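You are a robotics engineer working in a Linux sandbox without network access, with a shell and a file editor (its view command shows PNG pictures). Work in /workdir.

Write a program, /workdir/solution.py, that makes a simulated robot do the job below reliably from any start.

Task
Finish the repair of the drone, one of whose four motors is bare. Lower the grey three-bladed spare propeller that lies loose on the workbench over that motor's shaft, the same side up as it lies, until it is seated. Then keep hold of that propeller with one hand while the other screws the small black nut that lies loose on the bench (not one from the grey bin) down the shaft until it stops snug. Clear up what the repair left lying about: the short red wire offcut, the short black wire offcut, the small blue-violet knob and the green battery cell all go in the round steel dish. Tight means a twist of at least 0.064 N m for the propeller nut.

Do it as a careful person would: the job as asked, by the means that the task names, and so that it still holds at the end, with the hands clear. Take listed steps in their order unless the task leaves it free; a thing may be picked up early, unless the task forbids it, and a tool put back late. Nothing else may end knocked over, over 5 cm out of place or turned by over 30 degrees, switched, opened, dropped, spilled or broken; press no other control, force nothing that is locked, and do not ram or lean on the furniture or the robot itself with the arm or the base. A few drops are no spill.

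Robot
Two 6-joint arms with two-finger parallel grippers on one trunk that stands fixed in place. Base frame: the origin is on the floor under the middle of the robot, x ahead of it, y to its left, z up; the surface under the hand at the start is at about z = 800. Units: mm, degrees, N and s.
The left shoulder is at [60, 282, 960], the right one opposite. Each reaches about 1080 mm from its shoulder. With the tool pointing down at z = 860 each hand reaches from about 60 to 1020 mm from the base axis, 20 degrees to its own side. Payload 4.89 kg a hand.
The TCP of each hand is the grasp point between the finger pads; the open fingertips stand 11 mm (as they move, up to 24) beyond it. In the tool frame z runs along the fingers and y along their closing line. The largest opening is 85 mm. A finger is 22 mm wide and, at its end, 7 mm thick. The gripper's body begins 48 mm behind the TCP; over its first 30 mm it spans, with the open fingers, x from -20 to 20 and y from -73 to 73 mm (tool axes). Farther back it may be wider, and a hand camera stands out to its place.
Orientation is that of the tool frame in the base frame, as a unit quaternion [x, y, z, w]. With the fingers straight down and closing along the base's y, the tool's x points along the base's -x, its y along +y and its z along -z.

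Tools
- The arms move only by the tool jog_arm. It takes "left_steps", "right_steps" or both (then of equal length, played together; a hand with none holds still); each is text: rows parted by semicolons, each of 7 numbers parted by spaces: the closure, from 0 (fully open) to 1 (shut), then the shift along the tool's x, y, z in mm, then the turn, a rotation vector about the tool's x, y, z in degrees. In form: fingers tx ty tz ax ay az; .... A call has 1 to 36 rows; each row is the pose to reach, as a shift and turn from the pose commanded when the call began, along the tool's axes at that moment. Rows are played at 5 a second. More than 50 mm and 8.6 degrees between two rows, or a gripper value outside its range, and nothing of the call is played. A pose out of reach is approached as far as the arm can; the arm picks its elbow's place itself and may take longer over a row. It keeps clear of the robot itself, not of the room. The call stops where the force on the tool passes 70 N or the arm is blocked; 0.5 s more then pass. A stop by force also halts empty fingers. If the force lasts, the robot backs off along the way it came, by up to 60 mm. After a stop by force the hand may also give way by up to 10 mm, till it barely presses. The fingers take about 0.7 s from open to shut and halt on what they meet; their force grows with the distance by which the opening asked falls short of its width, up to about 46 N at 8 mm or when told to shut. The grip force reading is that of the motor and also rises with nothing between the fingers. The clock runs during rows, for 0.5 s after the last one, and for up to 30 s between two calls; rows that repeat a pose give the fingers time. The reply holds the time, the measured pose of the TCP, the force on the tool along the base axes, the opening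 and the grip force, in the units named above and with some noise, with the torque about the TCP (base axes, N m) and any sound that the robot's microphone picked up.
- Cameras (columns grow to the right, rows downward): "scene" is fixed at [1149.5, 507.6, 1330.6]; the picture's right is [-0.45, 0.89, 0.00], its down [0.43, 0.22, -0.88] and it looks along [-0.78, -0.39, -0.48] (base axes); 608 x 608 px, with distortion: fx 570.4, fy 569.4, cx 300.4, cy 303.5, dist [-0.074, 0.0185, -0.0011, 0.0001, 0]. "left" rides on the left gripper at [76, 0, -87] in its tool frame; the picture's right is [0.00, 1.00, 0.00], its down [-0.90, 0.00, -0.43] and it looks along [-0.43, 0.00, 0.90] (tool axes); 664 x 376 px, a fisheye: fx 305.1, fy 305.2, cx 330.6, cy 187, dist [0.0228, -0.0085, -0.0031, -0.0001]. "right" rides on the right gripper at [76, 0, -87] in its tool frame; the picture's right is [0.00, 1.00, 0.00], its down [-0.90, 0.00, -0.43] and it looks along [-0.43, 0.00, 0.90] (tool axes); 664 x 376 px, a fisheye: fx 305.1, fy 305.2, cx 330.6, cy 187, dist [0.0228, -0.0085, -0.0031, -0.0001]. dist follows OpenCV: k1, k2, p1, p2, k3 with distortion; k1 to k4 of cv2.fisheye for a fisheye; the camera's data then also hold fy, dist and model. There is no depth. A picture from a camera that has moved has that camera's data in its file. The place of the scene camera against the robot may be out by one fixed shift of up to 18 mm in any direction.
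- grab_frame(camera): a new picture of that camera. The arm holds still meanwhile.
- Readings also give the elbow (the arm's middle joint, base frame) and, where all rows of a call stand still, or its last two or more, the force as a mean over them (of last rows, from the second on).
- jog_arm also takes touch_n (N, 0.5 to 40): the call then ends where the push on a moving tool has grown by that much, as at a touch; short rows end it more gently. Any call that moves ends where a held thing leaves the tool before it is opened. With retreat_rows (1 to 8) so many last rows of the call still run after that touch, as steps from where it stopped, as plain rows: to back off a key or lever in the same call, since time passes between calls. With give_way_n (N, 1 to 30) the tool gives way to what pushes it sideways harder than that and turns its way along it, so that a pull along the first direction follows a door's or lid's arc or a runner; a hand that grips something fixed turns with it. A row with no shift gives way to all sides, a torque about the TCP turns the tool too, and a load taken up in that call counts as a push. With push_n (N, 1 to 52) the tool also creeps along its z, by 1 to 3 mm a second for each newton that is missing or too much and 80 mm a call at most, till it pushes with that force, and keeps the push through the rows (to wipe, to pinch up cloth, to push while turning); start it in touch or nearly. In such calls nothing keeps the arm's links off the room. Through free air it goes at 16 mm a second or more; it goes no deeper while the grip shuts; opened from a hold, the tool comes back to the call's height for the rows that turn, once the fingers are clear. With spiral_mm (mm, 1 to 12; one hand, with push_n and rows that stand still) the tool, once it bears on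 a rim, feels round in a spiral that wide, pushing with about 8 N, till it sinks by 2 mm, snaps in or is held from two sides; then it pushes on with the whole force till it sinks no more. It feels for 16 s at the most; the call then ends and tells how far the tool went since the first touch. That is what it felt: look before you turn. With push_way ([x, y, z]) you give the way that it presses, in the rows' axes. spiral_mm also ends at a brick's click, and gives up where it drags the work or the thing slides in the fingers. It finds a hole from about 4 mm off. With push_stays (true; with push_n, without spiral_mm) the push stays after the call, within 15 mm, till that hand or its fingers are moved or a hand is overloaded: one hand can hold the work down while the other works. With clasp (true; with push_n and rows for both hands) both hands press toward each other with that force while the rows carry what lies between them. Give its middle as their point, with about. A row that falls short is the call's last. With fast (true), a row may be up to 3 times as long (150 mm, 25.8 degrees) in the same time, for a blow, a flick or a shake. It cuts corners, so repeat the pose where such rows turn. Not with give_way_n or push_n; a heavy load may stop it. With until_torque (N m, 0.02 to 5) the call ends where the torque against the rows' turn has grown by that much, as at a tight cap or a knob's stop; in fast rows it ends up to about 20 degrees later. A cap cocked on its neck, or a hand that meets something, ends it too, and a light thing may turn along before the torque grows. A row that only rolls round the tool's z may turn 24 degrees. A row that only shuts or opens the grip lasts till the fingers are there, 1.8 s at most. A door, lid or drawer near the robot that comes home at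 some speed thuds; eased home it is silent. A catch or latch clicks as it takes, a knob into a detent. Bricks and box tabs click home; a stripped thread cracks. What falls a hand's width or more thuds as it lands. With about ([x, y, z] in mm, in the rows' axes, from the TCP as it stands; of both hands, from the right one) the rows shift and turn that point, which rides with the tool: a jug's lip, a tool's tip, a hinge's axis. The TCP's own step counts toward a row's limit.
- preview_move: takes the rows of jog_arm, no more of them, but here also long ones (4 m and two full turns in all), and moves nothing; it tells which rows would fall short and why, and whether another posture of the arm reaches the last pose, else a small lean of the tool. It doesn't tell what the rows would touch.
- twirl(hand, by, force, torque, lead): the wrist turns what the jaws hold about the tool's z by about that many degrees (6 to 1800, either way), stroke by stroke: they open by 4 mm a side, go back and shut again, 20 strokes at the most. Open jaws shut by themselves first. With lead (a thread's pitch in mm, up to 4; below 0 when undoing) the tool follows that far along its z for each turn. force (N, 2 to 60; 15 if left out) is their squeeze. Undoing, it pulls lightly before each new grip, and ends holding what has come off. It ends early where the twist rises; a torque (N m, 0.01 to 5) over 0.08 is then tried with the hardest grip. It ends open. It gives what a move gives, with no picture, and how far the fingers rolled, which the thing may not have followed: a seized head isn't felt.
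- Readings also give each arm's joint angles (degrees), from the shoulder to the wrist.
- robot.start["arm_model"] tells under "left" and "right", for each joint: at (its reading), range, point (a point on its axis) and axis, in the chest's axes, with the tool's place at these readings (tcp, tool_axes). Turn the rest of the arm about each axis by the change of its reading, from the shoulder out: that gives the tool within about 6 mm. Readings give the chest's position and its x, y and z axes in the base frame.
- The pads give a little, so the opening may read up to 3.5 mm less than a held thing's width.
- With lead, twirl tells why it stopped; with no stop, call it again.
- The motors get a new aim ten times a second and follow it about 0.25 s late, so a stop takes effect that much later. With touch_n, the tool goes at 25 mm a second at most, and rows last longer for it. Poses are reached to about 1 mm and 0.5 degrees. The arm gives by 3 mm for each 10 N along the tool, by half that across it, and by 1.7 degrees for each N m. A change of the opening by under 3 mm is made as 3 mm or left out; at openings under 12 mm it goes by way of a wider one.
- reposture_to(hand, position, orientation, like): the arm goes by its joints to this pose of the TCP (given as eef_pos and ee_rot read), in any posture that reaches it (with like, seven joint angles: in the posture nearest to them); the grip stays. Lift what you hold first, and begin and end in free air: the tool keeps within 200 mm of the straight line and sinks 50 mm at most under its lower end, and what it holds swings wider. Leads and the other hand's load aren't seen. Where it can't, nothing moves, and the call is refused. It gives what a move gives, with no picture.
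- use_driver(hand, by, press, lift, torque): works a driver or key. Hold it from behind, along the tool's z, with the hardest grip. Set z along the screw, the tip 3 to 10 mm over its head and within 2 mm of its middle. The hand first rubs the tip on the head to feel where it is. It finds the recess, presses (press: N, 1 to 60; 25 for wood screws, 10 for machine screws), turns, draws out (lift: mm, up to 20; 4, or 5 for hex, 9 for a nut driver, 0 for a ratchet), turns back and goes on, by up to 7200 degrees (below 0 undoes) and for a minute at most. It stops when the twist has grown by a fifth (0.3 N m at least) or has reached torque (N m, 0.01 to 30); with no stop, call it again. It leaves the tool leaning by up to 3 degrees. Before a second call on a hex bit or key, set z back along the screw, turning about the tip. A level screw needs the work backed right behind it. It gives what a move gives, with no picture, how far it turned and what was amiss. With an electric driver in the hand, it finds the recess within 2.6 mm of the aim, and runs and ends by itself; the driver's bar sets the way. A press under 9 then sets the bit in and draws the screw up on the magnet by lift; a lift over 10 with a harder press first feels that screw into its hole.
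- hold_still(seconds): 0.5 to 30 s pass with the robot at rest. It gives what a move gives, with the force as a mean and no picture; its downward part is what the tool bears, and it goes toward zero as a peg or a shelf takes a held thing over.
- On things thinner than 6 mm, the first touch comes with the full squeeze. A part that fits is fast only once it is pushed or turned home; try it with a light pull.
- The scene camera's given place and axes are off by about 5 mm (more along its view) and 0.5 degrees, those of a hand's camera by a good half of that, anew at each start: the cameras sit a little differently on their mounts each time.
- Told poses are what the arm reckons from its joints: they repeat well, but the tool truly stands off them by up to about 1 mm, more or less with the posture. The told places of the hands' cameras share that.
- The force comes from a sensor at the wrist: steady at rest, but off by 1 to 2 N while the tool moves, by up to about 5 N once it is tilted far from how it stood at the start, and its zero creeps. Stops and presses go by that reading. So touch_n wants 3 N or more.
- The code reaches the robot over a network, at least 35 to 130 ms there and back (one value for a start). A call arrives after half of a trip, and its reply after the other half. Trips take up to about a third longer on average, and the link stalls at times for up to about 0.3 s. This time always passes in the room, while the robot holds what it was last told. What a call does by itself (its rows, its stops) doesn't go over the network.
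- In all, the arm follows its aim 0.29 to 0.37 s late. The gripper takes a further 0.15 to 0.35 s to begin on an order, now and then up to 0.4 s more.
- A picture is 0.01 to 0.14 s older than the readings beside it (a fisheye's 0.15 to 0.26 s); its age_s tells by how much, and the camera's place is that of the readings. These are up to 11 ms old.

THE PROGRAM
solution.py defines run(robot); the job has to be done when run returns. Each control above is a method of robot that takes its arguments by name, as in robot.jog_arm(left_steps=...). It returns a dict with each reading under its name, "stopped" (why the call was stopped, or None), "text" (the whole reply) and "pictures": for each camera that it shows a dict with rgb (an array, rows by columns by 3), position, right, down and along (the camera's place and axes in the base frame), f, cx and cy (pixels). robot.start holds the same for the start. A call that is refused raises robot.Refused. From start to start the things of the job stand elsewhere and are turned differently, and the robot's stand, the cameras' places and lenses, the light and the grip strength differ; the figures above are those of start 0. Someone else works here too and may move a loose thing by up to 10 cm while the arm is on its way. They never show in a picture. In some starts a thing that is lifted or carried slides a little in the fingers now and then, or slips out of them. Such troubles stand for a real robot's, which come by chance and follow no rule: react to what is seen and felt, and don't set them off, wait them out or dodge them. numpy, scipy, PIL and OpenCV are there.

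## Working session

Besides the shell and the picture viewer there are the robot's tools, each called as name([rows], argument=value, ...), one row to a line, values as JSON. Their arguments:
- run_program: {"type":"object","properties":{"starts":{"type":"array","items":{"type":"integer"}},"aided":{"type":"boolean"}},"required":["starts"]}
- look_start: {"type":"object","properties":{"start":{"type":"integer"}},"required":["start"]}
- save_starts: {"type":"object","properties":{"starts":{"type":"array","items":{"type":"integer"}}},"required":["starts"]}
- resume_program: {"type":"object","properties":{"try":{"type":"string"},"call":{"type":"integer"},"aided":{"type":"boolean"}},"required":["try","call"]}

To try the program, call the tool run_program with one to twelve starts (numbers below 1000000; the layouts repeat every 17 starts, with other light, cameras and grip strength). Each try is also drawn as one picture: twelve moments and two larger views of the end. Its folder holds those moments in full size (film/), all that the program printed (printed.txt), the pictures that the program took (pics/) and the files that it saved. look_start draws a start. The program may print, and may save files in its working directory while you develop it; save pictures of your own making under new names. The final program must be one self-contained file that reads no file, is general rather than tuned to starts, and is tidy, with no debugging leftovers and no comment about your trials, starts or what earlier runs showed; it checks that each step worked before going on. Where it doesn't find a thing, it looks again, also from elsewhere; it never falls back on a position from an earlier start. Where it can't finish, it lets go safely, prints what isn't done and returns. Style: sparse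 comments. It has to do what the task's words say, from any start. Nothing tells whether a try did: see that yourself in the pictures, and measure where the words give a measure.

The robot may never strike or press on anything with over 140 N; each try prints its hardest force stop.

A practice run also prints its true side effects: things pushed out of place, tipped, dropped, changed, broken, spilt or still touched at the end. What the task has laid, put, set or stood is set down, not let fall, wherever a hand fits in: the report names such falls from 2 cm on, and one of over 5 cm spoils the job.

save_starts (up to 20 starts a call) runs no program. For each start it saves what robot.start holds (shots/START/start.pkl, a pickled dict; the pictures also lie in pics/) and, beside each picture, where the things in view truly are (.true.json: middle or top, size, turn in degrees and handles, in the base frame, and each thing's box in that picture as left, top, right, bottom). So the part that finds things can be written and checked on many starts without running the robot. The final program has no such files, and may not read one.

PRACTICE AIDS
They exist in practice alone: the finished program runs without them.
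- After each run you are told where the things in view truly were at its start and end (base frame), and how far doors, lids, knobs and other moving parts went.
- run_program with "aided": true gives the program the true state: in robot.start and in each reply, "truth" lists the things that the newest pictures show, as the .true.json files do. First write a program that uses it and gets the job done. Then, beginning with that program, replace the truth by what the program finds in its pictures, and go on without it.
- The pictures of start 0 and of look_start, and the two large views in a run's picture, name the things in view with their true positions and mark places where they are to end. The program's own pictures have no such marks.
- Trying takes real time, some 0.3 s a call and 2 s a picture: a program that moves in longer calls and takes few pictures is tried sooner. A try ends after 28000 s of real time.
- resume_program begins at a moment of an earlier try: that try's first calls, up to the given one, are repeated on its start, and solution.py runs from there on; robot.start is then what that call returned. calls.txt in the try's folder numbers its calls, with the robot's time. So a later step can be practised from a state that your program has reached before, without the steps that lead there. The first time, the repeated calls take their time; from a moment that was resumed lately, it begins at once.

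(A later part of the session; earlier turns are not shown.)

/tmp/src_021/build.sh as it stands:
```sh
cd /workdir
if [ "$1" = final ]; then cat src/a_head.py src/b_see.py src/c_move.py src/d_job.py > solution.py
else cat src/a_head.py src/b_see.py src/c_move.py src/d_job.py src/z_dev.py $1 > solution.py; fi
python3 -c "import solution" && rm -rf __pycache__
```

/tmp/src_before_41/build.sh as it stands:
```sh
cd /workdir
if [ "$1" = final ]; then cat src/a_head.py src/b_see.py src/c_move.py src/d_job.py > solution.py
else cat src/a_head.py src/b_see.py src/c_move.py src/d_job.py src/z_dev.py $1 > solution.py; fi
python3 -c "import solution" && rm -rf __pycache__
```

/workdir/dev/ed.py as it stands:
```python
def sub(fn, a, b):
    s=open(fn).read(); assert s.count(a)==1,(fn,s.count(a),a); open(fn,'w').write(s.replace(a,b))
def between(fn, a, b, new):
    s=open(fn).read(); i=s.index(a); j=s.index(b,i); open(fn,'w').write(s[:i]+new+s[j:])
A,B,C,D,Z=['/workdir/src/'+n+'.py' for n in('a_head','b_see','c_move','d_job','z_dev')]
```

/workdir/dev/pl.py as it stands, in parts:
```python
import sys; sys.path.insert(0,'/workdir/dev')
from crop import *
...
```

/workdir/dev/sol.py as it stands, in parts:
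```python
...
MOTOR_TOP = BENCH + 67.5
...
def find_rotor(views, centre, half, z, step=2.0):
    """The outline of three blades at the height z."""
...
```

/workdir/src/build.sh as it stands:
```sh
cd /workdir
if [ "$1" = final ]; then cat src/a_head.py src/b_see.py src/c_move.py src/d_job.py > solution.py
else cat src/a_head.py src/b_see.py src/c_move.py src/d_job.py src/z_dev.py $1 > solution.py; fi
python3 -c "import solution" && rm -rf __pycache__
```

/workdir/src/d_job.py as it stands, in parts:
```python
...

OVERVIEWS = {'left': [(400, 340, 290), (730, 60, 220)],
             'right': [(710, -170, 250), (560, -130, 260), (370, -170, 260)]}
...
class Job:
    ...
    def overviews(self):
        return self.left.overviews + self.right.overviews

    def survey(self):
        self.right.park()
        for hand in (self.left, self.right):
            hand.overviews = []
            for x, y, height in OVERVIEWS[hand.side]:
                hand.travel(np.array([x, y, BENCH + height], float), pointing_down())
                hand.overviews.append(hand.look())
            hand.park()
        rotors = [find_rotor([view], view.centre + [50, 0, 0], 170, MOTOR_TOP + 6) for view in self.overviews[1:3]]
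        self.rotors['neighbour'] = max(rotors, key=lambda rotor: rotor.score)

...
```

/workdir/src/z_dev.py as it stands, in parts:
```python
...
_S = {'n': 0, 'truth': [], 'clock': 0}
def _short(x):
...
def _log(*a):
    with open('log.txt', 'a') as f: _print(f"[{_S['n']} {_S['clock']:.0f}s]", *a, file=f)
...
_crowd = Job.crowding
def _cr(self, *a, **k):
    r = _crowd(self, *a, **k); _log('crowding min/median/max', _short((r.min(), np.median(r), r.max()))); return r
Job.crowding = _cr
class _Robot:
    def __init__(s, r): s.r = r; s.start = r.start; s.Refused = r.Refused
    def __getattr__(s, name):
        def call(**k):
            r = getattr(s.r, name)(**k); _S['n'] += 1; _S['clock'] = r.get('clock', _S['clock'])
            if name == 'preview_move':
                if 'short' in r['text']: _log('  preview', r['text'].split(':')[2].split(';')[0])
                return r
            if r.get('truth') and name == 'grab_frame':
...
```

View /workdir/v/pl.png

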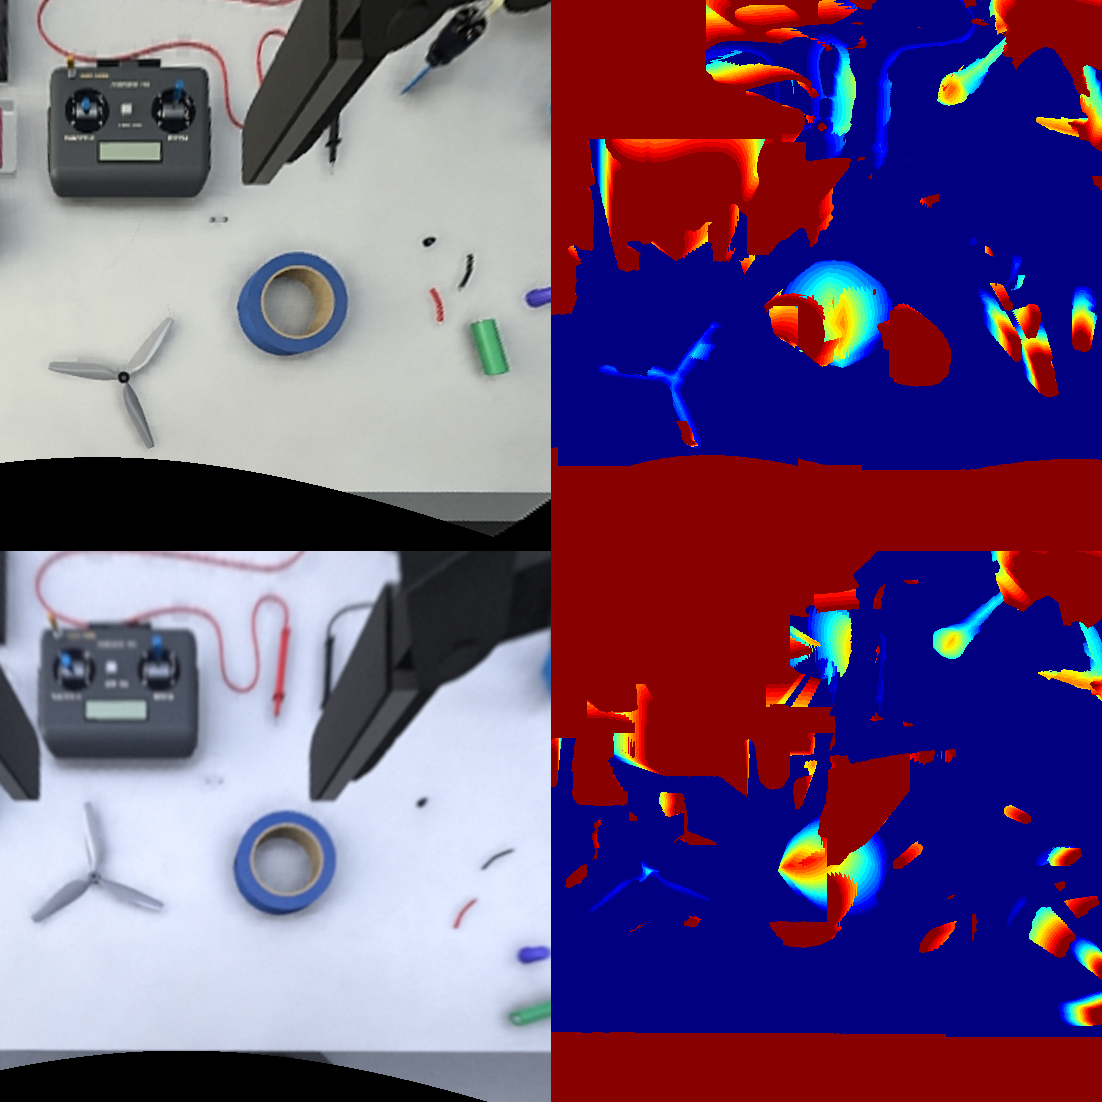

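```bash
cd /workdir; cat > /tmp/p.py <<'EOF'
import sys; sys.path.insert(0,'/workdir/dev')
from ed import *
sub(D, "OVERVIEWS = {'left': [(400, 340, 290), (730, 60, 220)],", "OVERVIEWS = {'left': [(400, 340, 290), (580, 290, 240), (450, 110, 240), (730, 60, 220)],")
sub(D, """        rotors = [find_rotor([view], view.centre + [50, 0, 0], 170, MOTOR_TOP + 6) for view in self.overviews[1:3]]
""", """        far_views = self.left.overviews[-1], self.right.overviews[0]
        rotors = [find_rotor([view], view.centre + [50, 0, 0], 170, MOTOR_TOP + 6) for view in far_views]
""")
sub(Z, "    r = _crowd(self, *a, **k); _log('crowding min/median/max', _short((r.min(), np.median(r), r.max()))); return r",
 "    r = _crowd(self, *a, **k)\n    if not _S.get('quiet'): _log('crowding min/median/max', _short((r.min(), np.median(r), r.max())))\n    return r")
sub(Z, "Job.crowding = _cr\n", """Job.crowding = _cr
_carry = Job.carry
def _ca(self, hand, *a):
    _S['quiet'] = True; _log('carry from', hand.place)
    try: _carry(self, hand, *a)
    finally: _S['quiet'] = False
    _log('carry to', hand.place)
Job.carry = _ca
""")
EOF
python3 /tmp/p.py; sh src/build.sh; cat dev/lg.sh dev/sum.sh
```

```text
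# usage: lg.sh run from to
awk -v a=$2 -v b=$3 '{n=substr($1,2)+0; if(n>=a&&n<=b)print}' /workdir/runs/$1/log.txt | grep -v "find_spokes\|crowding" | sed "s/the force on the tool changed.*/TOUCH/; s/stopped in row [0-9]* (\(left\|right\) hand)://; s/{'touch_n': \([0-9]*\)}/t\1/; s/{'by': 1080.*0.8}/twirl/; s/; the commanded.*//" | cut -c1-${4:-190}
# usage: sum.sh runprefix : one short block per run
for r in /workdir/runs/$1_*; do
echo "== $(basename $r) spirals $(grep -c spiral_mm $r/log.txt) previews $(grep -c preview $r/log.txt) sunk $(grep -o 'lower_onto_shaft () -> .*' $r/log.txt | cut -d' ' -f4 | tr '\n' ' ') rolled $(grep -o 'rolled: [0-9]*' $r/log.txt | cut -d' ' -f2 | tr '\n' ' ') endz $(grep 'twist at' $r/log.txt | grep -o '[0-9.]*\] F' | cut -d']' -f1 | tr '\n' ' ') snap $(grep -c 'heard: snap' $r/log.txt) thud $(grep -c thud $r/log.txt) calR $(grep 'calibrate right' $r/log.txt | grep -o 'res.*')"
done
```

run_program(starts=[401,403,409,400], aided=true)

```text
start 401: the program ran to its end; ended at 655 s after 318 calls; force stops 0; side effects: none; picture: runs/043_start401/film.png
truly, at the start (base frame, mm): drone motor middle [752.0, 27.0, 859.0], turned to 0.0 degrees (shut 0.0, open 360.0); clockwise spare propeller middle [382.0, 385.0, 805.0], turned -139.0 degrees; lithium cell middle [300.0, -107.0, 809.0], turned -94.0 degrees; steel parts dish middle [409.0, -256.0, 815.0], turned -71.0 degrees; control knob middle [415.0, -110.0, 810.0], turned 25.0 degrees; wire offcut middle [508.0, -18.0, 802.0], turned -84.0 degrees; wire offcut middle [570.0, -207.0, 802.0], turned 47.0 degrees; deep kit box catch middle [635.0, -304.0, 854.0], turned to 90.0 degrees (shut 0.0, open 90.0); propeller nut middle [701.0, -160.0, 879.0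], turned 180.0 degrees; anticlockwise propeller middle [692.0, -147.0, 873.0], turned 180.0 degrees; joystick module middle [662.0, -344.0, 851.0], turned 67.0 degrees; thumb stick middle [675.0, -350.0, 851.0], turned to -0.0 degrees (shut -25.0, open 25.0); buzzer middle [705.0, -336.0, 846.0], turned 170.0 degrees; sensor board middle [681.0, -289.0, 833.0], turned -113.0 degrees; drone motor middle [701.0, -160.0, 859.0], turned to -0.0 degrees (shut 0.0, open 360.0); servo plug middle [616.0, -388.0, 857.0], turned 167.0 degrees
truly, at the end (base frame, mm): drone motor middle [752.0, 28.0, 859.0], turned to -0.2 degrees (shut 0.0, open 360.0); clockwise spare propeller middle [768.0, 29.0, 873.0], turned 68.0 degrees; lithium cell middle [430.0, -256.0, 823.0], turned 180.0 degrees; steel parts dish middle [409.0, -256.0, 815.0], turned -71.0 degrees; control knob middle [381.0, -257.0, 824.0], turned -31.0 degrees; wire offcut middle [405.0, -234.0, 816.0], turned 78.0 degrees; wire offcut middle [400.0, -279.0, 816.0], turned -105.0 degrees; deep kit box catch middle [601.0, -385.0, 854.0], turned to 90.0 degrees (shut 0.0, open 90.0); servo plug middle [616.0, -388.0, 857.0], turned 167.0 degrees; servo lead middle [663.0, -436.0, 863.0]; supply power button middle [540.0, -646.0, 829.0], slid to -0.0 (shut 0.0, open 3.0); plastic cell tub middle [585.0, 575.0, 818.0], turned -176.0 degrees; voltage knob middle [483.0, -728.0, 884.0], turned to 0.0 degrees (shut 0.0, open 270.0); deep kit box catch middle [635.0, -304.0, 854.0], turned to 90.0 degrees (shut 0.0, open 90.0); throttle stick middle [676.0, 406.0, 858.0], turned to -28.0 degrees (shut -28.0, open 28.0); servo horn middle [687.0, -441.0, 866.0], turned to -0.0 degrees (shut -90.0, open 90.0)
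truly, parts that move: drone motor turns from 0 (shut) to 360 (open) degrees: 0 at the start, -0.7 to 0.9 on the way, 0.4 at the end; deep kit box catch turns from 0 (shut) to 90 (open) degrees: 90 at the start, 90 to 90 on the way, 90 at the end; thumb stick turns from -25 (shut) to 25 (open) degrees: -0 at the start, -0 to -0 on the way, -0 at the end; drone motor turns from 0 (shut) to 360 (open) degrees: -0 at the start, -0 to -0 on the way, -0 at the end; drone motor turns from 0 (shut) to 360 (open) degrees: 0 at the start, -0.7 to 0 on the way, -0.2 at the end; pitch stick turns from -28 (shut) to 28 (open) degrees: 0 at the start, 0 to 0 on the way, 0 at the end; radio power switch slides from 0 (shut) to 8 (open) mm: -0 at the start, -0 to -0 on the way, -0 at the end; throttle stick turns from -28 (shut) to 28 (open) degrees: -28 at the start, -28 to -28 on the way, -28 at the end
[260] put the cell in the dish: it has been moved
[280] put the cell in the dish: it slipped out of the fingers
[318] real 1646 cpu 79 clock 655.2

start 403: the program ran to its end; ended at 1456 s after 1076 calls; force stops 0; side effects: none; picture: runs/043_start403/film.png
truly, at the start (base frame, mm): drone motor middle [702.0, 27.0, 859.0], turned to 0.0 degrees (shut 0.0, open 360.0); clockwise spare propeller middle [372.0, 435.0, 805.0], turned 158.0 degrees; lithium cell middle [309.0, -16.0, 809.0], turned -27.0 degrees; steel parts dish middle [396.0, -252.0, 815.0], turned -165.0 degrees; control knob middle [474.0, -70.0, 810.0], turned 121.0 degrees; wire offcut middle [413.0, 20.0, 802.0], turned -130.0 degrees; wire offcut middle [533.0, -40.0, 802.0], turned 57.0 degrees; propeller nut middle [651.0, -160.0, 879.0], turned 180.0 degrees; anticlockwise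 propeller middle [642.0, -147.0, 873.0], turned 180.0 degrees; drone motor middle [651.0, -160.0, 859.0], turned to -0.0 degrees (shut 0.0, open 360.0); deep kit box catch middle [585.0, -304.0, 854.0], turned to 90.0 degrees (shut 0.0, open 90.0); black battery lead middle [773.0, -168.0, 915.0]; drone battery plug middle [761.0, -167.0, 897.0], turned 166.0 degrees; red battery lead middle [776.0, -175.0, 913.0]; sensor board middle [631.0, -289.0, 833.0], turned -113.0 degrees; drone power socket middle [761.0, -167.0, 885.0], turned 166.0 degrees
truly, at the end (base frame, mm): drone motor middle [700.0, 26.0, 859.0], turned to -45.2 degrees (shut 0.0, open 360.0); clockwise spare propeller middle [692.0, 40.0, 873.0], turned -175.0 degrees; lithium cell middle [405.0, -252.0, 823.0], turned 0.0 degrees; steel parts dish middle [396.0, -252.0, 815.0], turned -165.0 degrees; control knob middle [366.0, -252.0, 824.0], turned 77.0 degrees; wire offcut middle [390.0, -229.0, 816.0], turned 80.0 degrees; wire offcut middle [387.0, -273.0, 816.0], turned -101.0 degrees; deep kit box catch middle [551.0, -385.0, 854.0], turned to 90.0 degrees (shut 0.0, open 90.0); servo plug middle [566.0, -388.0, 857.0], turned 167.0 degrees; servo lead middle [613.0, -436.0, 863.0]; throttle stick middle [626.0, 406.0, 858.0], turned to -28.0 degrees (shut -28.0, open 28.0); plastic cell tub middle [535.0, 575.0, 818.0], turned -176.0 degrees; deep kit box catch middle [585.0, -304.0, 854.0], turned to 90.0 degrees (shut 0.0, open 90.0); joystick module middle [612.0, -344.0, 851.0], turned 67.0 degrees; supply power button middle [490.0, -646.0, 829.0], slid to -0.0 (shut 0.0, open 3.0); servo middle [643.0, -439.0, 851.0], turned 173.0 degrees
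truly, parts that move: drone motor turns from 0 (shut) to 360 (open) degrees: 0 at the start, 0 to 1.3 on the way, 1.2 at the end; drone motor turns from 0 (shut) to 360 (open) degrees: -0 at the start, -0 to -0 on the way, 0 at the end; deep kit box catch turns from 0 (shut) to 90 (open) degrees: 90 at the start, 90 to 90 on the way, 90 at the end; drone motor turns from 0 (shut) to 360 (open) degrees: 0 at the start, -50.1 to 0 on the way, -45.2 at the end; deep kit box catch turns from 0 (shut) to 90 (open) degrees: 90 at the start, 90 to 90 on the way, 90 at the end; servo horn turns from -90 (shut) to 90 (open) degrees: -0 at the start, -0 to -0 on the way, -0 at the end; deep kit box catch turns from 0 (shut) to 90 (open) degrees: 90 at the start, 90 to 90 on the way, 90 at the end; supply power button slides from 0 (shut) to 3 (open) mm: -0 at the start, -0 to -0 on the way, -0 at the end
[130] screw down the nut: it slipped out of the fingers
[471] screw down the nut: the grip shut on nothing
[537] screw down the nut: it is nowhere to be seen
[594] screw down the nut: it is nowhere to be seen
[651] screw down the nut: it is nowhere to be seen
[708] screw down the nut: it is nowhere to be seen
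[765] screw down the nut: it is nowhere to be seen
[822] screw down the nut: it is nowhere to be seen
[883] screw down the nut: it is nowhere to be seen
[940] screw down the nut: it is nowhere to be seen
[941] NOT DONE: screw down the nut
[1076] real 2932 cpu 191 clock 1455.7

start 409: the program ran to its end; ended at 639 s after 310 calls; force stops 0; side effects: none; picture: runs/043_start409/film.png
truly, at the start (base frame, mm): drone motor middle [802.0, 77.0, 859.0], turned to 0.0 degrees (shut 0.0, open 360.0); clockwise spare propeller middle [517.0, 402.0, 805.0], turned -157.0 degrees; lithium cell middle [494.0, -18.0, 809.0], turned -81.0 degrees; steel parts dish middle [538.0, -263.0, 815.0], turned -100.0 degrees; control knob middle [600.0, -68.0, 810.0], turned 84.0 degrees; wire offcut middle [565.0, 54.0, 802.0], turned -4.0 degrees; wire offcut middle [704.0, -142.0, 802.0], turned -95.0 degrees; deep kit box catch middle [685.0, -254.0, 854.0], turned to 90.0 degrees (shut 0.0, open 90.0); deep kit box catch middle [651.0, -335.0, 854.0], turned to 90.0 degrees (shut 0.0, open 90.0); servo plug middle [666.0, -338.0, 857.0], turned 167.0 degrees; joystick module middle [712.0, -294.0, 851.0], turned 67.0 degrees; masking tape middle [540.0, 220.0, 812.0], turned 180.0 degrees; thumb stick middle [725.0, -300.0, 851.0], turned to -0.0 degrees (shut -25.0, open 25.0); propeller nut middle [751.0, -110.0, 879.0], turned 180.0 degrees; sensor board middle [731.0, -239.0, 833.0], turned -113.0 degrees; anticlockwise propeller middle [742.0, -97.0, 873.0], turned 180.0 degrees
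truly, at the end (base frame, mm): drone motor middle [800.0, 77.0, 859.0], turned to -36.3 degrees (shut 0.0, open 360.0); clockwise spare propeller middle [816.0, 78.0, 873.0], turned 69.0 degrees; lithium cell middle [562.0, -258.0, 823.0], turned 180.0 degrees; steel parts dish middle [538.0, -263.0, 815.0], turned -100.0 degrees; control knob middle [504.0, -264.0, 824.0], turned 33.0 degrees; wire offcut middle [536.0, -243.0, 816.0], turned 79.0 degrees; wire offcut middle [531.0, -285.0, 816.0], turned -80.0 degrees; voltage knob middle [533.0, -678.0, 884.0], turned to 0.0 degrees (shut 0.0, open 270.0); marker pen middle [380.0, -660.0, 809.0], turned -100.0 degrees; supply power button middle [590.0, -596.0, 829.0], slid to -0.0 (shut 0.0, open 3.0); output button middle [571.0, -629.0, 829.0], slid to -0.0 (shut 0.0, open 3.0); deep kit box catch middle [651.0, -335.0, 854.0], turned to 90.0 degrees (shut 0.0, open 90.0); servo plug middle [666.0, -338.0, 857.0], turned 167.0 degrees; masking tape middle [540.0, 220.0, 812.0], turned 180.0 degrees; bench power supply middle [611.0, -671.0, 864.0], turned -120.0 degrees; servo lead middle [713.0, -386.0, 863.0]
truly, parts that move: drone motor turns from 0 (shut) to 360 (open) degrees: 0 at the start, -36.3 to 0 on the way, -36.3 at the end; deep kit box catch turns from 0 (shut) to 90 (open) degrees: 90 at the start, 90 to 90 on the way, 90 at the end; deep kit box catch turns from 0 (shut) to 90 (open) degrees: 90 at the start, 90 to 90 on the way, 90 at the end; thumb stick turns from -25 (shut) to 25 (open) degrees: -0 at the start, -0 to -0 on the way, -0 at the end; voltage knob turns from 0 (shut) to 270 (open) degrees: 0 at the start, 0 to 0 on the way, 0 at the end; pitch stick turns from -28 (shut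) to 28 (open) degrees: 0 at the start, 0 to 0 on the way, 0 at the end; supply power button slides from 0 (shut) to 3 (open) mm: -0 at the start, -0 to -0 on the way, -0 at the end; output button slides from 0 (shut) to 3 (open) mm: -0 at the start, -0 to -0 on the way, -0 at the end
[267] put the cell in the dish: it slipped out of the fingers
[310] real 1621 cpu 76 clock 638.9

start 400: the program ran to its end; ended at 615 s after 288 calls; force stops 0; side effects: none; picture: runs/043_start400/film.png
truly, at the start (base frame, mm): drone motor middle [702.0, -23.0, 859.0], turned to 0.0 degrees (shut 0.0, open 360.0); clockwise spare propeller middle [348.0, 300.0, 805.0], turned -59.0 degrees; lithium cell middle [393.0, -114.0, 809.0], turned -73.0 degrees; steel parts dish middle [432.0, -298.0, 815.0], turned 149.0 degrees; control knob middle [453.0, -179.0, 810.0], turned -148.0 degrees; wire offcut middle [445.0, -61.0, 802.0], turned -166.0 degrees; wire offcut middle [484.0, -96.0, 802.0], turned 165.0 degrees; servo horn middle [637.0, -491.0, 866.0], turned to -0.0 degrees (shut -90.0, open 90.0); servo lead middle [613.0, -486.0, 863.0]; thumb stick middle [625.0, -400.0, 851.0], turned to -0.0 degrees (shut -25.0, open 25.0); joystick module middle [612.0, -394.0, 851.0], turned 67.0 degrees; servo plug middle [566.0, -438.0, 857.0], turned 167.0 degrees; relay middle [655.0, -428.0, 846.0], turned 170.0 degrees; membrane keypad middle [687.0, -434.0, 848.0], turned 170.0 degrees; buzzer middle [656.0, -386.0, 846.0], turned 170.0 degrees; servo middle [643.0, -489.0, 851.0], turned 173.0 degrees
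truly, at the end (base frame, mm): drone motor middle [700.0, -23.0, 859.0], turned to -28.3 degrees (shut 0.0, open 360.0); clockwise spare propeller middle [693.0, -8.0, 873.0], turned -178.0 degrees; lithium cell middle [454.0, -297.0, 823.0], turned 0.0 degrees; steel parts dish middle [432.0, -298.0, 815.0], turned 149.0 degrees; control knob middle [403.0, -298.0, 824.0], turned 167.0 degrees; wire offcut middle [428.0, -275.0, 816.0], turned 78.0 degrees; wire offcut middle [428.0, -319.0, 816.0], turned 101.0 degrees; deep kit box catch middle [551.0, -434.0, 854.0], turned to 90.0 degrees (shut 0.0, open 90.0); servo plug middle [566.0, -438.0, 857.0], turned 167.0 degrees; plastic cell tub middle [535.0, 525.0, 818.0], turned -176.0 degrees; servo lead middle [613.0, -486.0, 863.0]; deep kit box catch middle [586.0, -354.0, 854.0], turned to 90.0 degrees (shut 0.0, open 90.0); joystick module middle [612.0, -394.0, 851.0], turned 67.0 degrees; thumb stick middle [625.0, -400.0, 851.0], turned to -0.0 degrees (shut -25.0, open 25.0); throttle stick middle [626.0, 356.0, 858.0], turned to -28.0 degrees (shut -28.0, open 28.0); servo middle [643.0, -489.0, 851.0], turned 173.0 degrees
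truly, parts that move: drone motor turns from 0 (shut) to 360 (open) degrees: 0 at the start, -28.3 to 0 on the way, -28.3 at the end; servo horn turns from -90 (shut) to 90 (open) degrees: -0 at the start, -0 to -0 on the way, -0 at the end; thumb stick turns from -25 (shut) to 25 (open) degrees: -0 at the start, -0 to -0 on the way, -0 at the end; deep kit box catch turns from 0 (shut) to 90 (open) degrees: 90 at the start, 90 to 90 on the way, 90 at the end; deep kit box catch turns from 0 (shut) to 90 (open) degrees: 90 at the start, 90 to 90 on the way, 90 at the end; pitch stick turns from -28 (shut) to 28 (open) degrees: 0 at the start, 0 to 0 on the way, 0 at the end; throttle stick turns from -28 (shut) to 28 (open) degrees: -28 at the start, -28 to -28 on the way, -28 at the end; radio power switch slides from 0 (shut) to 8 (open) mm: -0 at the start, -0 to -0 on the way, -0 at the end
[250] put the cell in the dish: it slipped out of the fingers
[288] real 1615 cpu 78 clock 614.7
```

```bash
cd /workdir; sh dev/lg.sh 043_start403 50 215 170; sh dev/sum.sh 043; grep -h "carry" runs/043_*/log.txt | head -60
```

```text
[52 90s] TRUTH [('hium cell', 635, 515, 813, -90.0, 11), ('hium cell', 635, 542, 813, -90.0, 11)]
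[52 90s] find_rotor () -> S([372.5  418.65 805.  ] a58 s0.52)
[52 90s] find_hub () -> S([374.65 418.9  808.  ] a0 s0.53)
[52 90s] find_hub () -> S([373.59 419.33 808.  ] a0 s0.37)
[52 90s] find_hub () -> S([372.78 419.4  808.  ] a0 s0.40)
[52 90s] agreed (propeller) -> S([373.67 419.21 808.  ] a58 s3.00)
[53 90s] roomiest () -> ([373.23 420.98 828.39],yaw104/lean30)
[56 102s]   l  [366.7, 445.4, 871.9] F [-0.7, -1.1, 0.6] op 25.5
[57 102s] find_hub () -> S([372.77 419.29 808.  ] a0 s0.57)
[58 105s]   l t8 [372.2, 425.1, 835.5] F [-0.5, -0.6, 0.7] op 25.5
[59 106s]   l t8 [372.8, 421.0, 831.7] F [-0.5, -0.1, 0.7] op 25.5
[60 108s]   l t6 [373.0, 421.0, 828.4] F [-0.3, -0.4, 0.4] op 25.5
[61 109s]   l  [373.0, 421.1, 828.5] F [-1.1, -0.6, 1.0] op 13.3
[62 111s]   l  [373.3, 420.5, 863.6] F [-0.4, -1.1, -0.2] op 13.3
[62 111s] carry from [373.3 420.5 863.6]
[64 117s]   l  [507.9, 243.6, 863.4] F [-0.6, -0.6, 0.5] op 12.9
[65 119s]   l  [568.3, 39.8, 863.1] F [-0.3, -0.5, 0.6] op 12.9
[65 119s] carry to [568.3  39.8 863.1]
[66 121s]   l  [568.2, 38.8, 923.2] F [-0.9, -1.0, -0.2] op 12.9
[67 123s]   l  [658.0, 16.2, 922.6] F [-0.9, -1.2, 0.8] op 12.9
[68 123s] TRUTH [('propeller', 650, 29, 899, -171.0, 0)]
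[68 123s] find_hub () -> S([658.37  14.99 902.11] a0 s0.70)
[68 123s] aim_hub () -> [-8.95  0.47 18.27]
[69 126s]   l  [700.3, 28.7, 920.2] F [-0.4, -1.2, 0.3] op 12.9
[70 127s]   l t8 [700.1, 28.6, 916.2] F [-0.5, -1.0, 0.9] op 12.9
[71 130s]   l t6 [700.1, 28.6, 912.0] F [0.1, -1.1, 1.5] op 12.9  TOUCH
[72 131s]   l {'push_n': 8} [700.0, 28.7, 911.9] F [-0.7, -1.0, 8.8] op 12.9
[73 137s]   l {'push_n': 8, 'spiral_mm': 3} [699.4, 26.8, 898.0] F [-0.6, -1.1, 1.3] op 12.9 the left tool went since the first touch: [-0.5, -2.0, -13.9]  it sank and be
[73 137s] lower_onto_shaft () -> 14.80
[74 138s]   l  [699.4, 26.6, 897.9] F [-0.4, -1.3, 6.5] op 12.9
[75 139s]   l  [699.4, 26.6, 897.8] F [-0.9, -1.2, 10.2] op 12.9
[76 140s]   l  [699.4, 26.5, 897.8] F [-1.8, -1.0, 15.9] op 12.9
[77 141s]   l  [699.4, 26.5, 897.7] F [-2.6, -0.5, 19.4] op 12.9
[78 142s]   l  [699.3, 26.5, 897.6] F [-4.0, -0.4, 24.7] op 12.9
[79 143s]   l  [699.3, 26.6, 897.5] F [-4.8, 0.0, 28.2] op 12.9
[80 144s]   l  [699.3, 26.5, 897.8] F [-1.0, -0.8, 7.0] op 12.9
[81 146s]   l  [699.3, 26.6, 897.9] F [-0.1, -1.1, 0.9] op 25.5
[85 154s]   l  [700.2, 26.0, 915.8] F [-0.3, 0.2, 0.8] op 7.8
[86 155s]   l t8 [700.2, 25.9, 912.3] F [-0.5, 0.0, 0.6] op 7.8
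[87 158s]   l t6 [700.5, 25.6, 900.4] F [-0.9, 0.5, 4.3] op 7.8
[88 159s]   l  [700.6, 25.4, 900.2] F [-2.4, 0.8, 10.3] op 7.8
[89 160s]   l  [700.6, 25.3, 900.1] F [-3.3, 1.6, 14.1] op 7.8
[90 161s]   l  [700.5, 25.3, 900.0] F [-4.8, 2.6, 20.1] op 7.8
[91 162s]   l  [700.5, 25.3, 899.9] F [-5.6, 3.0, 23.8] op 7.8
[92 163s]   l  [700.3, 25.4, 900.0] F [-6.7, 3.5, 29.5] op 7.8
[93 164s]   l  [699.9, 25.6, 899.1] F [-6.8, 3.8, 32.1] op 8.1 heard: snap
[94 166s]   l  [700.1, 25.7, 899.5] F [-1.4, 0.6, 5.4] op 7.8
[98 169s] TRUTH [('propeller', 691, 39, 873, -171.0, 0), ('eller nut', 650, -162, 879, -180.0, 0), ('propeller', 642, -149, 873, -180.0, 0)]
[101 172s] find_rotor () -> S([700.16  26.24 873.  ] a89 s0.45)
[101 172s] find_shaft_top () -> S([700.    25.89 884.5 ] a0 s0.48)
[101 172s] find_shaft_top () -> S([699.96  25.55 884.5 ] a0 s0.50)
[101 172s] attempt (fit the propeller,propeller) -> True
[111 187s] agreed (nut) -> S([520.    -0.21 802.  ] a39 s3.00)
[112 187s] roomiest () -> ([520.    -0.21 826.09],yaw-32/lean0)
[114 193s]   l  [520.4, -0.3, 875.6] F [-0.3, -0.2, 0.3] op 20.0
[116 197s]   l t8 [520.0, 0.1, 835.1] F [-0.2, 0.0, 0.8] op 20.0
[117 198s]   l t8 [520.2, 0.1, 828.9] F [-0.1, -0.1, 0.2] op 20.0
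[118 199s]   l t8 [520.0, 0.2, 830.3] F [-0.4, -0.4, 0.3] op 20.0
[119 200s]   l t8 [520.1, 0.1, 829.0] F [-0.3, -0.2, 0.3] op 20.0
[120 202s]   l t6 [520.2, 0.0, 826.3] F [-0.2, -0.1, 0.6] op 20.0
[121 204s]   l  [520.2, 0.0, 826.4] F [-0.2, 0.0, 0.6] op 9.2
[122 206s]   l  [519.7, -0.5, 870.6] F [-0.4, -0.3, -0.6] op 9.2
[122 206s] open_spot () -> [549.98 185.72 800.  ]
[122 206s] carry from [519.7  -0.5 870.6]
[124 209s]   l  [549.1, 186.1, 870.3] F [-0.4, -0.8, 0.0] op 9.2
[124 209s] carry to [549.1 186.1 870.3]
[126 214s]   r  [613.7, -30.5, 898.2] F [0.1, -0.8, 0.5] op 40.0
[127 216s]   r t8 [637.0, -8.8, 874.0] F [0.1, -0.6, -0.1] op 40.0
[128 218s]   r  [636.9, -8.8, 873.9] F [0.3, -0.3, 0.3] op 15.9
[130 221s]   l  [630.6, 99.2, 960.3] F [-0.7, -0.1, 0.5] op 0.0 heard: thud  the held thing left the tool
[130 221s] PRINT screw down the nut: it slipped out of the fingers
[131 223s]   r  [636.9, -8.8, 873.9] F [0.2, -0.2, 0.3] op 40.3
[136 230s] TRUTH [('eller nut', 595, 132, 804, -162.0, 95)]
[139 232s] find_rotor () -> S([700.34  25.85 873.  ] a89 s0.44)
[139 232s] find_shaft_top () -> S([700.27  26.35 884.5 ] a0 s0.46)
[139 232s] find_shaft_top () -> S([699.98  25.81 884.5 ] a0 s0.52)
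[141 240s]   l  [699.5, 25.9, 915.1] F [-0.6, 0.0, 0.5] op 19.6
[142 242s]   l t6 [699.5, 25.5, 902.4] F [-0.5, -0.3, 0.5] op 19.6
[143 244s]   l  [699.5, 25.5, 902.5] F [-0.3, -0.2, 0.7] op 4.4
[144 245s]   l  [699.5, 25.5, 902.5] F [-0.6, -0.3, 0.4] op 15.9
[144 245s] nut_is_on_shaft () -> False
[148 248s] TRUTH [('propeller', 692, 39, 873, -174.0, 0), ('eller nut', 650, -162, 879, -179.0, 0)]
[151 251s] TRUTH [('propeller', 642, -149, 873, -179.0, 0)]
[155 257s] agreed (nut) -> S([594.57 131.19 802.  ] a36 s3.00)
[156 257s] roomiest () -> ([594.57 131.19 826.09],yaw-61/lean0)
[158 262s]   l  [594.7, 130.8, 876.0] F [-0.2, -0.2, 0.7] op 0.0
[159 265s]   l t8 [594.9, 131.5, 840.9] F [-0.4, -0.2, 0.7] op 0.0
[160 268s]   l t4 [595.0, 131.2, 832.6] F [0.1, -0.4, 1.0] op 0.0  TOUCH
[160 268s] nut_stands_handy () -> False
[171 280s] agreed (nut) -> S([594.62 131.08 802.  ] a30 s3.00)
[172 280s] roomiest () -> ([594.62 131.08 826.09],yaw-61/lean0)
[174 286s]   l  [594.4, 131.1, 875.8] F [-0.4, 0.0, 0.4] op 20.4
[176 289s]   l t8 [594.2, 131.1, 834.2] F [-0.2, -0.2, 0.6] op 20.4
[177 290s]   l t8 [594.1, 131.1, 829.5] F [-0.1, 0.0, 0.2] op 20.4
[178 292s]   l t6 [594.2, 131.0, 826.4] F [-0.4, 0.1, 0.9] op 20.4
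[179 293s]   l  [594.2, 131.0, 826.4] F [-0.6, -0.1, 0.9] op 8.9
[180 295s]   l  [594.4, 131.1, 870.9] F [-0.3, 0.1, 0.0] op 8.9
[182 297s]   preview  joint 3 at its end (1 is at the shoulder)
[183 297s]   preview  the arm would meet the other arm
[184 297s] roomiest () -> ([555.67 124.76 822.85],yaw-106/lean60)
[186 303s]   l  [555.3, 125.2, 847.5] F [-0.5, 1.0, 0.9] op 8.9
[187 304s]   l t7 [555.5, 125.2, 828.4] F [-0.2, 1.0, 0.6] op 8.9
[188 306s]   l t5 [556.3, 124.9, 823.7] F [-0.3, 1.2, 0.5] op 8.9
[189 308s]   l  [555.8, 124.0, 823.7] F [-0.3, 1.1, 0.6] op 16.6
[193 313s] TRUTH [('eller nut', 561, 123, 804, -110.0, 95)]
[200 321s] agreed (nut) -> S([559.77 122.91 802.  ] a-88 s3.00)
[201 321s] roomiest () -> ([559.77 122.91 826.09],yaw-3/lean0)
[203 328s]   l  [559.9, 122.8, 876.4] F [-0.4, 0.0, 0.6] op 0.0
[204 330s]   l t8 [560.4, 122.8, 841.0] F [-0.4, 0.1, 0.9] op 0.0
[205 333s]   l t4 [559.5, 123.1, 832.7] F [-0.6, -0.2, 0.9] op 0.0  TOUCH
[205 333s] nut_stands_handy () -> False
== 043_start400 spirals 1 previews 0 sunk 14.58 4.10  rolled 1010 900 278  endz 902.3  snap 1 thud 0 calR res 0.1
== 043_start401 spirals 0 previews 0 sunk 14.90 4.10  rolled 1010 900 279  endz 901.9  snap 1 thud 0 calR res 0.34
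== 043_start403 spirals 1 previews 48 sunk 14.80 3.80  rolled 369 0  endz  snap 1 thud 1 calR res 0.37
== 043_start409 spirals 1 previews 0 sunk 15.20 4.20  rolled 1010 900 271  endz 902.2  snap 1 thud 0 calR res 0.57
[61 114s] carry from [356.9 312.2 862.8]
[64 125s] carry to [567.9  -2.1 862.4]
[107 192s] carry from [520.3 -49.7 871.5]
[109 196s] carry to [549.9 137.  871.1]
[160 436s] carry from [458.8 -57.5 865.9]
[162 440s] carry to [ 428.2 -289.4  872.7]
[191 481s] carry from [473.6 -92.8 866.9]
[193 485s] carry to [ 427.5 -307.9  873.5]
[221 523s] carry from [ 454.5 -179.   872.5]
[223 526s] carry to [ 405.6 -298.2  877. ]
[277 598s] carry from [388.6 -95.2 872.6]
[279 602s] carry to [ 455.  -298.   875.9]
[62 112s] carry from [397.9 376.7 864.1]
[65 123s] carry to [618.2  39.8 864.4]
[120 207s] carry from [570.9  -0.2 870.8]
[122 211s] carry to [601.8 188.1 872.6]
[174 448s] carry from [508.1  -5.4 865.9]
[177 455s] carry to [ 403.4 -247.8  872.2]
[205 497s] carry from [ 562.7 -217.   866.4]
[207 502s] carry to [ 402.6 -266.3  872.9]
[235 541s] carry from [ 415.9 -110.4  872.3]
[238 546s] carry to [ 380.7 -256.6  876.8]
[307 638s] carry from [387.4 -88.9 873.1]
[309 642s] carry to [ 431.1 -257.2  877.1]
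[62 111s] carry from [373.3 420.5 863.6]
[65 119s] carry to [568.3  39.8 863.1]
[122 206s] carry from [519.7  -0.5 870.6]
[124 209s] carry to [549.1 186.1 870.3]
[454 703s] carry from [557.9 142.5 871.2]
[456 706s] carry to [549.5 185.9 871.3]
[973 1311s] carry from [421.6  30.1 865.7]
[975 1316s] carry to [ 387.8 -242.7  873.3]
[1003 1356s] carry from [525.7 -49.9 866.8]
[1005 1362s] carry to [ 388.2 -261.1  871.5]
[1034 1400s] carry from [474.1 -69.6 872.9]
[1036 1403s] carry to [ 365.2 -250.9  876.9]
[1065 1440s] carry from [309.  -16.3 872.9]
[1067 1444s] carry to [ 416.7 -252.1  876.2]
[61 112s] carry from [528.6 389.8 863.8]
[64 122s] carry to [667.5  81.9 863.4]
[107 191s] carry from [619.4  50.  870.8]
[109 194s] carry to [650.  237.  871.1]
[164 441s] carry from [553.3  54.9 865.8]
[166 446s] carry to [ 531.3 -253.7  873.2]
[199 491s] carry from [ 703.6 -168.1  867.7]
[201 495s] carry to [ 533.3 -307.   876.2]
[231 537s] carry from [601.4 -68.2 872.9]
[233 541s] carry to [ 509.5 -262.7  876.3]
[235 541s] carry from [ 509.5 -262.7  876.3]
[237 543s] carry to [ 506.2 -264.7  876. ]
[265 581s] carry from [495.1 -17.4 872.8]
[295 620s] carry from [511.3 -97.7 872.1]
[297 623s] carry to [ 555.8 -264.6  877.9]
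[299 623s] carry from [ 555.8 -264.6  877.9]
[301 626s] carry to [ 561.4 -258.4  877.5]
```

```bash
cd /workdir; sh dev/lg.sh 043_start403 205 540 200 | grep -v "t8\|preview" | grep "TRUTH\|PRINT\|->\|twirl\|rolled\|TOUCH\|op 8\|op 9" | grep -v "agreed\|roomiest" | head -130
```

```text
[205 333s]   l t4 [559.5, 123.1, 832.7] F [-0.6, -0.2, 0.9] op 0.0  TOUCH
[205 333s] nut_stands_handy () -> False
[238 379s] TRUTH [('eller nut', 559, 136, 804, 90.0, 95)]
[250 398s]   l t4 [557.9, 135.7, 832.6] F [-0.1, 0.2, 1.2] op 0.0  TOUCH
[250 398s] nut_stands_handy () -> False
[269 425s]   l  [558.2, 135.9, 827.6] F [-0.8, 0.7, 4.0] op 9.2
[270 427s]   l  [558.0, 136.0, 869.6] F [-0.5, 0.1, -0.4] op 9.2
[276 436s]   l  [556.0, 124.7, 847.8] F [-0.2, 1.2, 1.0] op 9.2
[277 438s]   l t7 [555.9, 124.8, 828.7] F [-0.9, 0.9, 0.4] op 9.2
[278 439s]   l t5 [556.1, 124.8, 823.0] F [-0.5, 0.8, 0.5] op 9.2
[283 446s] TRUTH [('eller nut', 561, 134, 804, 5.0, 95)]
[295 466s]   l t4 [560.8, 132.6, 832.6] F [-0.2, 0.1, 1.5] op 0.0  TOUCH
[295 466s] nut_stands_handy () -> False
[328 514s] TRUTH [('eller nut', 559, 135, 804, 97.0, 95)]
[340 534s]   l t4 [558.7, 135.3, 832.8] F [-0.7, -0.1, 0.5] op 0.0  TOUCH
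[340 534s] nut_stands_handy () -> False
[373 580s] TRUTH [('eller nut', 560, 144, 804, 58.0, 95)]
[386 601s]   l t4 [560.0, 144.2, 832.7] F [-0.8, -0.1, 1.6] op 0.0  TOUCH
[386 601s] nut_stands_handy () -> False
[421 652s] TRUTH [('eller nut', 558, 143, 803, -19.0, 180)]
[433 673s] nut_stands_handy () -> True
[453 700s]   l  [557.8, 142.9, 826.0] F [-0.6, -0.7, 0.2] op 8.9
[454 703s] open_spot () -> [550.12 186.08 800.  ]
[464 721s] TRUTH [('propeller', 691, 39, 873, -172.0, 0), ('eller nut', 699, 28, 969, -119.0, 179)]
[464 721s] find_shaft_top () -> S([699.53  25.64 884.5 ] a0 s0.46)
[464 721s] nut_in_fingers () -> (2.10,-0.02)
[464 721s] aim_nut () -> [ 0.  0. 26.]
[467 727s]   l t6 [700.4, 25.3, 906.7] F [-1.1, -0.2, 1.2] op 5.9  TOUCH
[467 727s] lower_onto_shaft () -> 3.80
[469 792s]   l twirl [699.6, 26.0, 903.7] F [-0.7, -0.2, 0.2] op 12.9 fingers rolled: 369.0 strokes: 8
[471 796s]   l twirl [700.2, 25.4, 907.1] F [-0.6, -0.7, 0.3] op 0.0 fingers rolled: 0.0 strokes: 0 stopped: the grip shut on nothing
[471 796s] PRINT screw down the nut: the grip shut on nothing
[478 806s] TRUTH [('eller nut', 709, 26, 803, 163.0, 0)]
[481 808s] find_rotor () -> S([700.14  26.08 873.  ] a88 s0.47)
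[481 808s] find_shaft_top () -> S([699.66  25.72 884.5 ] a0 s0.45)
[481 808s] find_shaft_top () -> S([699.93  26.13 884.5 ] a0 s0.59)
[486 821s] nut_is_on_shaft () -> False
[490 824s] TRUTH [('propeller', 692, 40, 873, -174.0, 0), ('eller nut', 709, 27, 803, 163.0, 0)]
[537 867s] PRINT screw down the nut: it is nowhere to be seen
```

```bash
cd /workdir; sh dev/lg.sh 043_start403 433 492 230; sh dev/lg.sh 043_start403 193 250 200 | grep -v "t8"; ls runs/043_start403/pics | wc -l; sed -n 460,472p runs/043_start403/calls.txt | cut -c1-300
```

```text
[433 673s]   l t4 [557.0, 142.6, 830.8] F [-0.5, -0.3, 1.6] op 0.0
[433 673s] nut_stands_handy () -> True
[444 686s] agreed (nut) -> S([557.5 142.3 802. ] a42 s3.00)
[445 686s] roomiest () -> ([557.5  142.3  826.09],yaw29/lean0)
[448 693s]   l  [557.9, 141.9, 875.9] F [-0.8, -0.4, 0.6] op 20.0
[450 696s]   l t8 [557.3, 142.2, 834.8] F [-0.8, 0.1, 0.8] op 20.0
[451 697s]   l t8 [557.7, 142.4, 829.1] F [-0.8, -0.1, 0.3] op 20.0
[452 699s]   l t6 [557.7, 142.9, 825.9] F [-0.5, -0.5, 0.0] op 20.0
[453 700s]   l  [557.8, 142.9, 826.0] F [-0.6, -0.7, 0.2] op 8.9
[454 703s]   l  [557.9, 142.5, 871.2] F [-0.7, 0.1, -0.7] op 5.9
[454 703s] open_spot () -> [550.12 186.08 800.  ]
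[454 703s] carry from [557.9 142.5 871.2]
[456 706s]   l  [549.5, 185.9, 871.3] F [-0.6, -0.8, -0.6] op 5.9
[456 706s] carry to [549.5 185.9 871.3]
[458 711s]   r  [614.3, -30.3, 897.5] F [0.2, -0.5, -0.2] op 40.3
[459 714s]   r t8 [636.4, -8.3, 874.3] F [-0.7, -1.0, -0.3] op 40.3
[460 716s]   r  [636.4, -8.3, 874.3] F [-0.6, -0.9, -0.1] op 15.9
[464 721s] TRUTH [('propeller', 691, 39, 873, -172.0, 0), ('eller nut', 699, 28, 969, -119.0, 179)]
[464 721s] find_shaft_top () -> S([699.53  25.64 884.5 ] a0 s0.46)
[464 721s] nut_in_fingers () -> (2.10,-0.02)
[464 721s] aim_nut () -> [ 0.  0. 26.]
[465 723s]   l  [700.0, 25.3, 917.2] F [-0.5, -0.2, 0.7] op 5.9
[466 724s]   l t8 [699.7, 25.2, 913.3] F [-0.7, -0.2, 0.3] op 5.9
[467 727s]   l t6 [700.4, 25.3, 906.7] F [-1.1, -0.2, 1.2] op 5.9  TOUCH
[467 727s] lower_onto_shaft () -> 3.80
[468 728s]   l  [700.4, 25.3, 906.7] F [-0.6, -0.3, 0.6] op 15.9
[469 792s]   l twirl [699.6, 26.0, 903.7] F [-0.7, -0.2, 0.2] op 12.9 fingers rolled: 369.0 strokes: 8
[470 793s]   l t8 [700.8, 25.6, 905.8] F [-0.9, -0.6, 0.0] op 15.9
[471 796s]   l twirl [700.2, 25.4, 907.1] F [-0.6, -0.7, 0.3] op 0.0 fingers rolled: 0.0 strokes: 0 stopped: the grip shut on nothing
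[471 796s] PRINT screw down the nut: the grip shut on nothing
[473 799s]   r  [636.5, -8.3, 874.2] F [-0.8, -1.2, -0.5] op 40.3
[478 806s] TRUTH [('eller nut', 709, 26, 803, 163.0, 0)]
[481 808s] find_rotor () -> S([700.14  26.08 873.  ] a88 s0.47)
[481 808s] find_shaft_top () -> S([699.66  25.72 884.5 ] a0 s0.45)
[481 808s] find_shaft_top () -> S([699.93  26.13 884.5 ] a0 s0.59)
[483 816s]   l  [699.4, 26.2, 915.0] F [-0.7, -0.3, 0.3] op 19.6
[484 818s]   l t6 [700.4, 25.7, 902.5] F [-0.7, -0.2, 0.5] op 19.6
[485 819s]   l  [700.4, 25.7, 902.4] F [-0.8, -0.5, 0.5] op 4.4
[486 821s]   l  [700.4, 25.7, 902.5] F [-0.4, -0.3, 0.4] op 15.9
[486 821s] nut_is_on_shaft () -> False
[490 824s] TRUTH [('propeller', 692, 40, 873, -174.0, 0), ('eller nut', 709, 27, 803, 163.0, 0)]
[193 313s] TRUTH [('eller nut', 561, 123, 804, -110.0, 95)]
[200 321s] agreed (nut) -> S([559.77 122.91 802.  ] a-88 s3.00)
[201 321s] roomiest () -> ([559.77 122.91 826.09],yaw-3/lean0)
[203 328s]   l  [559.9, 122.8, 876.4] F [-0.4, 0.0, 0.6] op 0.0
[205 333s]   l t4 [559.5, 123.1, 832.7] F [-0.6, -0.2, 0.9] op 0.0  TOUCH
[205 333s] nut_stands_handy () -> False
[216 345s] agreed (nut) -> S([559.94 122.91 802.  ] a80 s3.00)
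[217 345s] roomiest () -> ([559.94 122.91 826.09],yaw-78/lean0)
[219 351s]   l  [559.5, 122.6, 876.6] F [-0.2, -0.3, 0.6] op 20.0
[223 357s]   l t6 [560.2, 123.3, 826.1] F [-0.6, 0.4, 0.6] op 20.0
[224 359s]   l  [560.2, 123.3, 826.1] F [-1.0, 0.0, 0.5] op 7.0
[225 361s]   l  [559.4, 122.6, 871.3] F [-0.4, 0.1, -0.2] op 7.0
[227 363s]   preview  joint 3 at its end (1 is at the shoulder)
[228 363s]   preview  the arm would meet the other arm
[229 363s] roomiest () -> ([555.67 124.76 822.85],yaw-106/lean60)
[231 368s]   l  [556.6, 124.9, 847.9] F [-0.5, 1.1, 0.8] op 7.0
[232 370s]   l t7 [555.4, 124.2, 828.4] F [-0.2, 1.2, 0.6] op 7.0
[233 372s]   l t5 [556.2, 125.3, 822.9] F [-0.7, 0.7, 0.9] op 7.0
[234 373s]   l  [556.1, 125.2, 822.9] F [-0.5, 0.7, 0.9] op 15.2
[238 379s] TRUTH [('eller nut', 559, 136, 804, 90.0, 95)]
[245 387s] agreed (nut) -> S([558.02 135.9  802.  ] a87 s3.00)
[246 387s] roomiest () -> ([558.02 135.9  826.09],yaw-91/lean0)
[248 392s]   l  [558.4, 135.4, 876.1] F [-0.3, 0.0, 1.0] op 0.0
[250 398s]   l t4 [557.9, 135.7, 832.6] F [-0.1, 0.2, 1.2] op 0.0  TOUCH
[250 398s] nut_stands_handy () -> False
456
460 715.7 s jog_arm
461 717.5 s jog_arm
462 719.7 s jog_arm
463 720.8 s jog_arm
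464 720.9 s grab_frame
465 722.6 s jog_arm
466 723.8 s jog_arm
467 726.8 s jog_arm
468 728.3 s jog_arm
469 791.7 s twirl
470 792.8 s jog_arm
471 795.6 s twirl
472 797.1 s jog_arm
```

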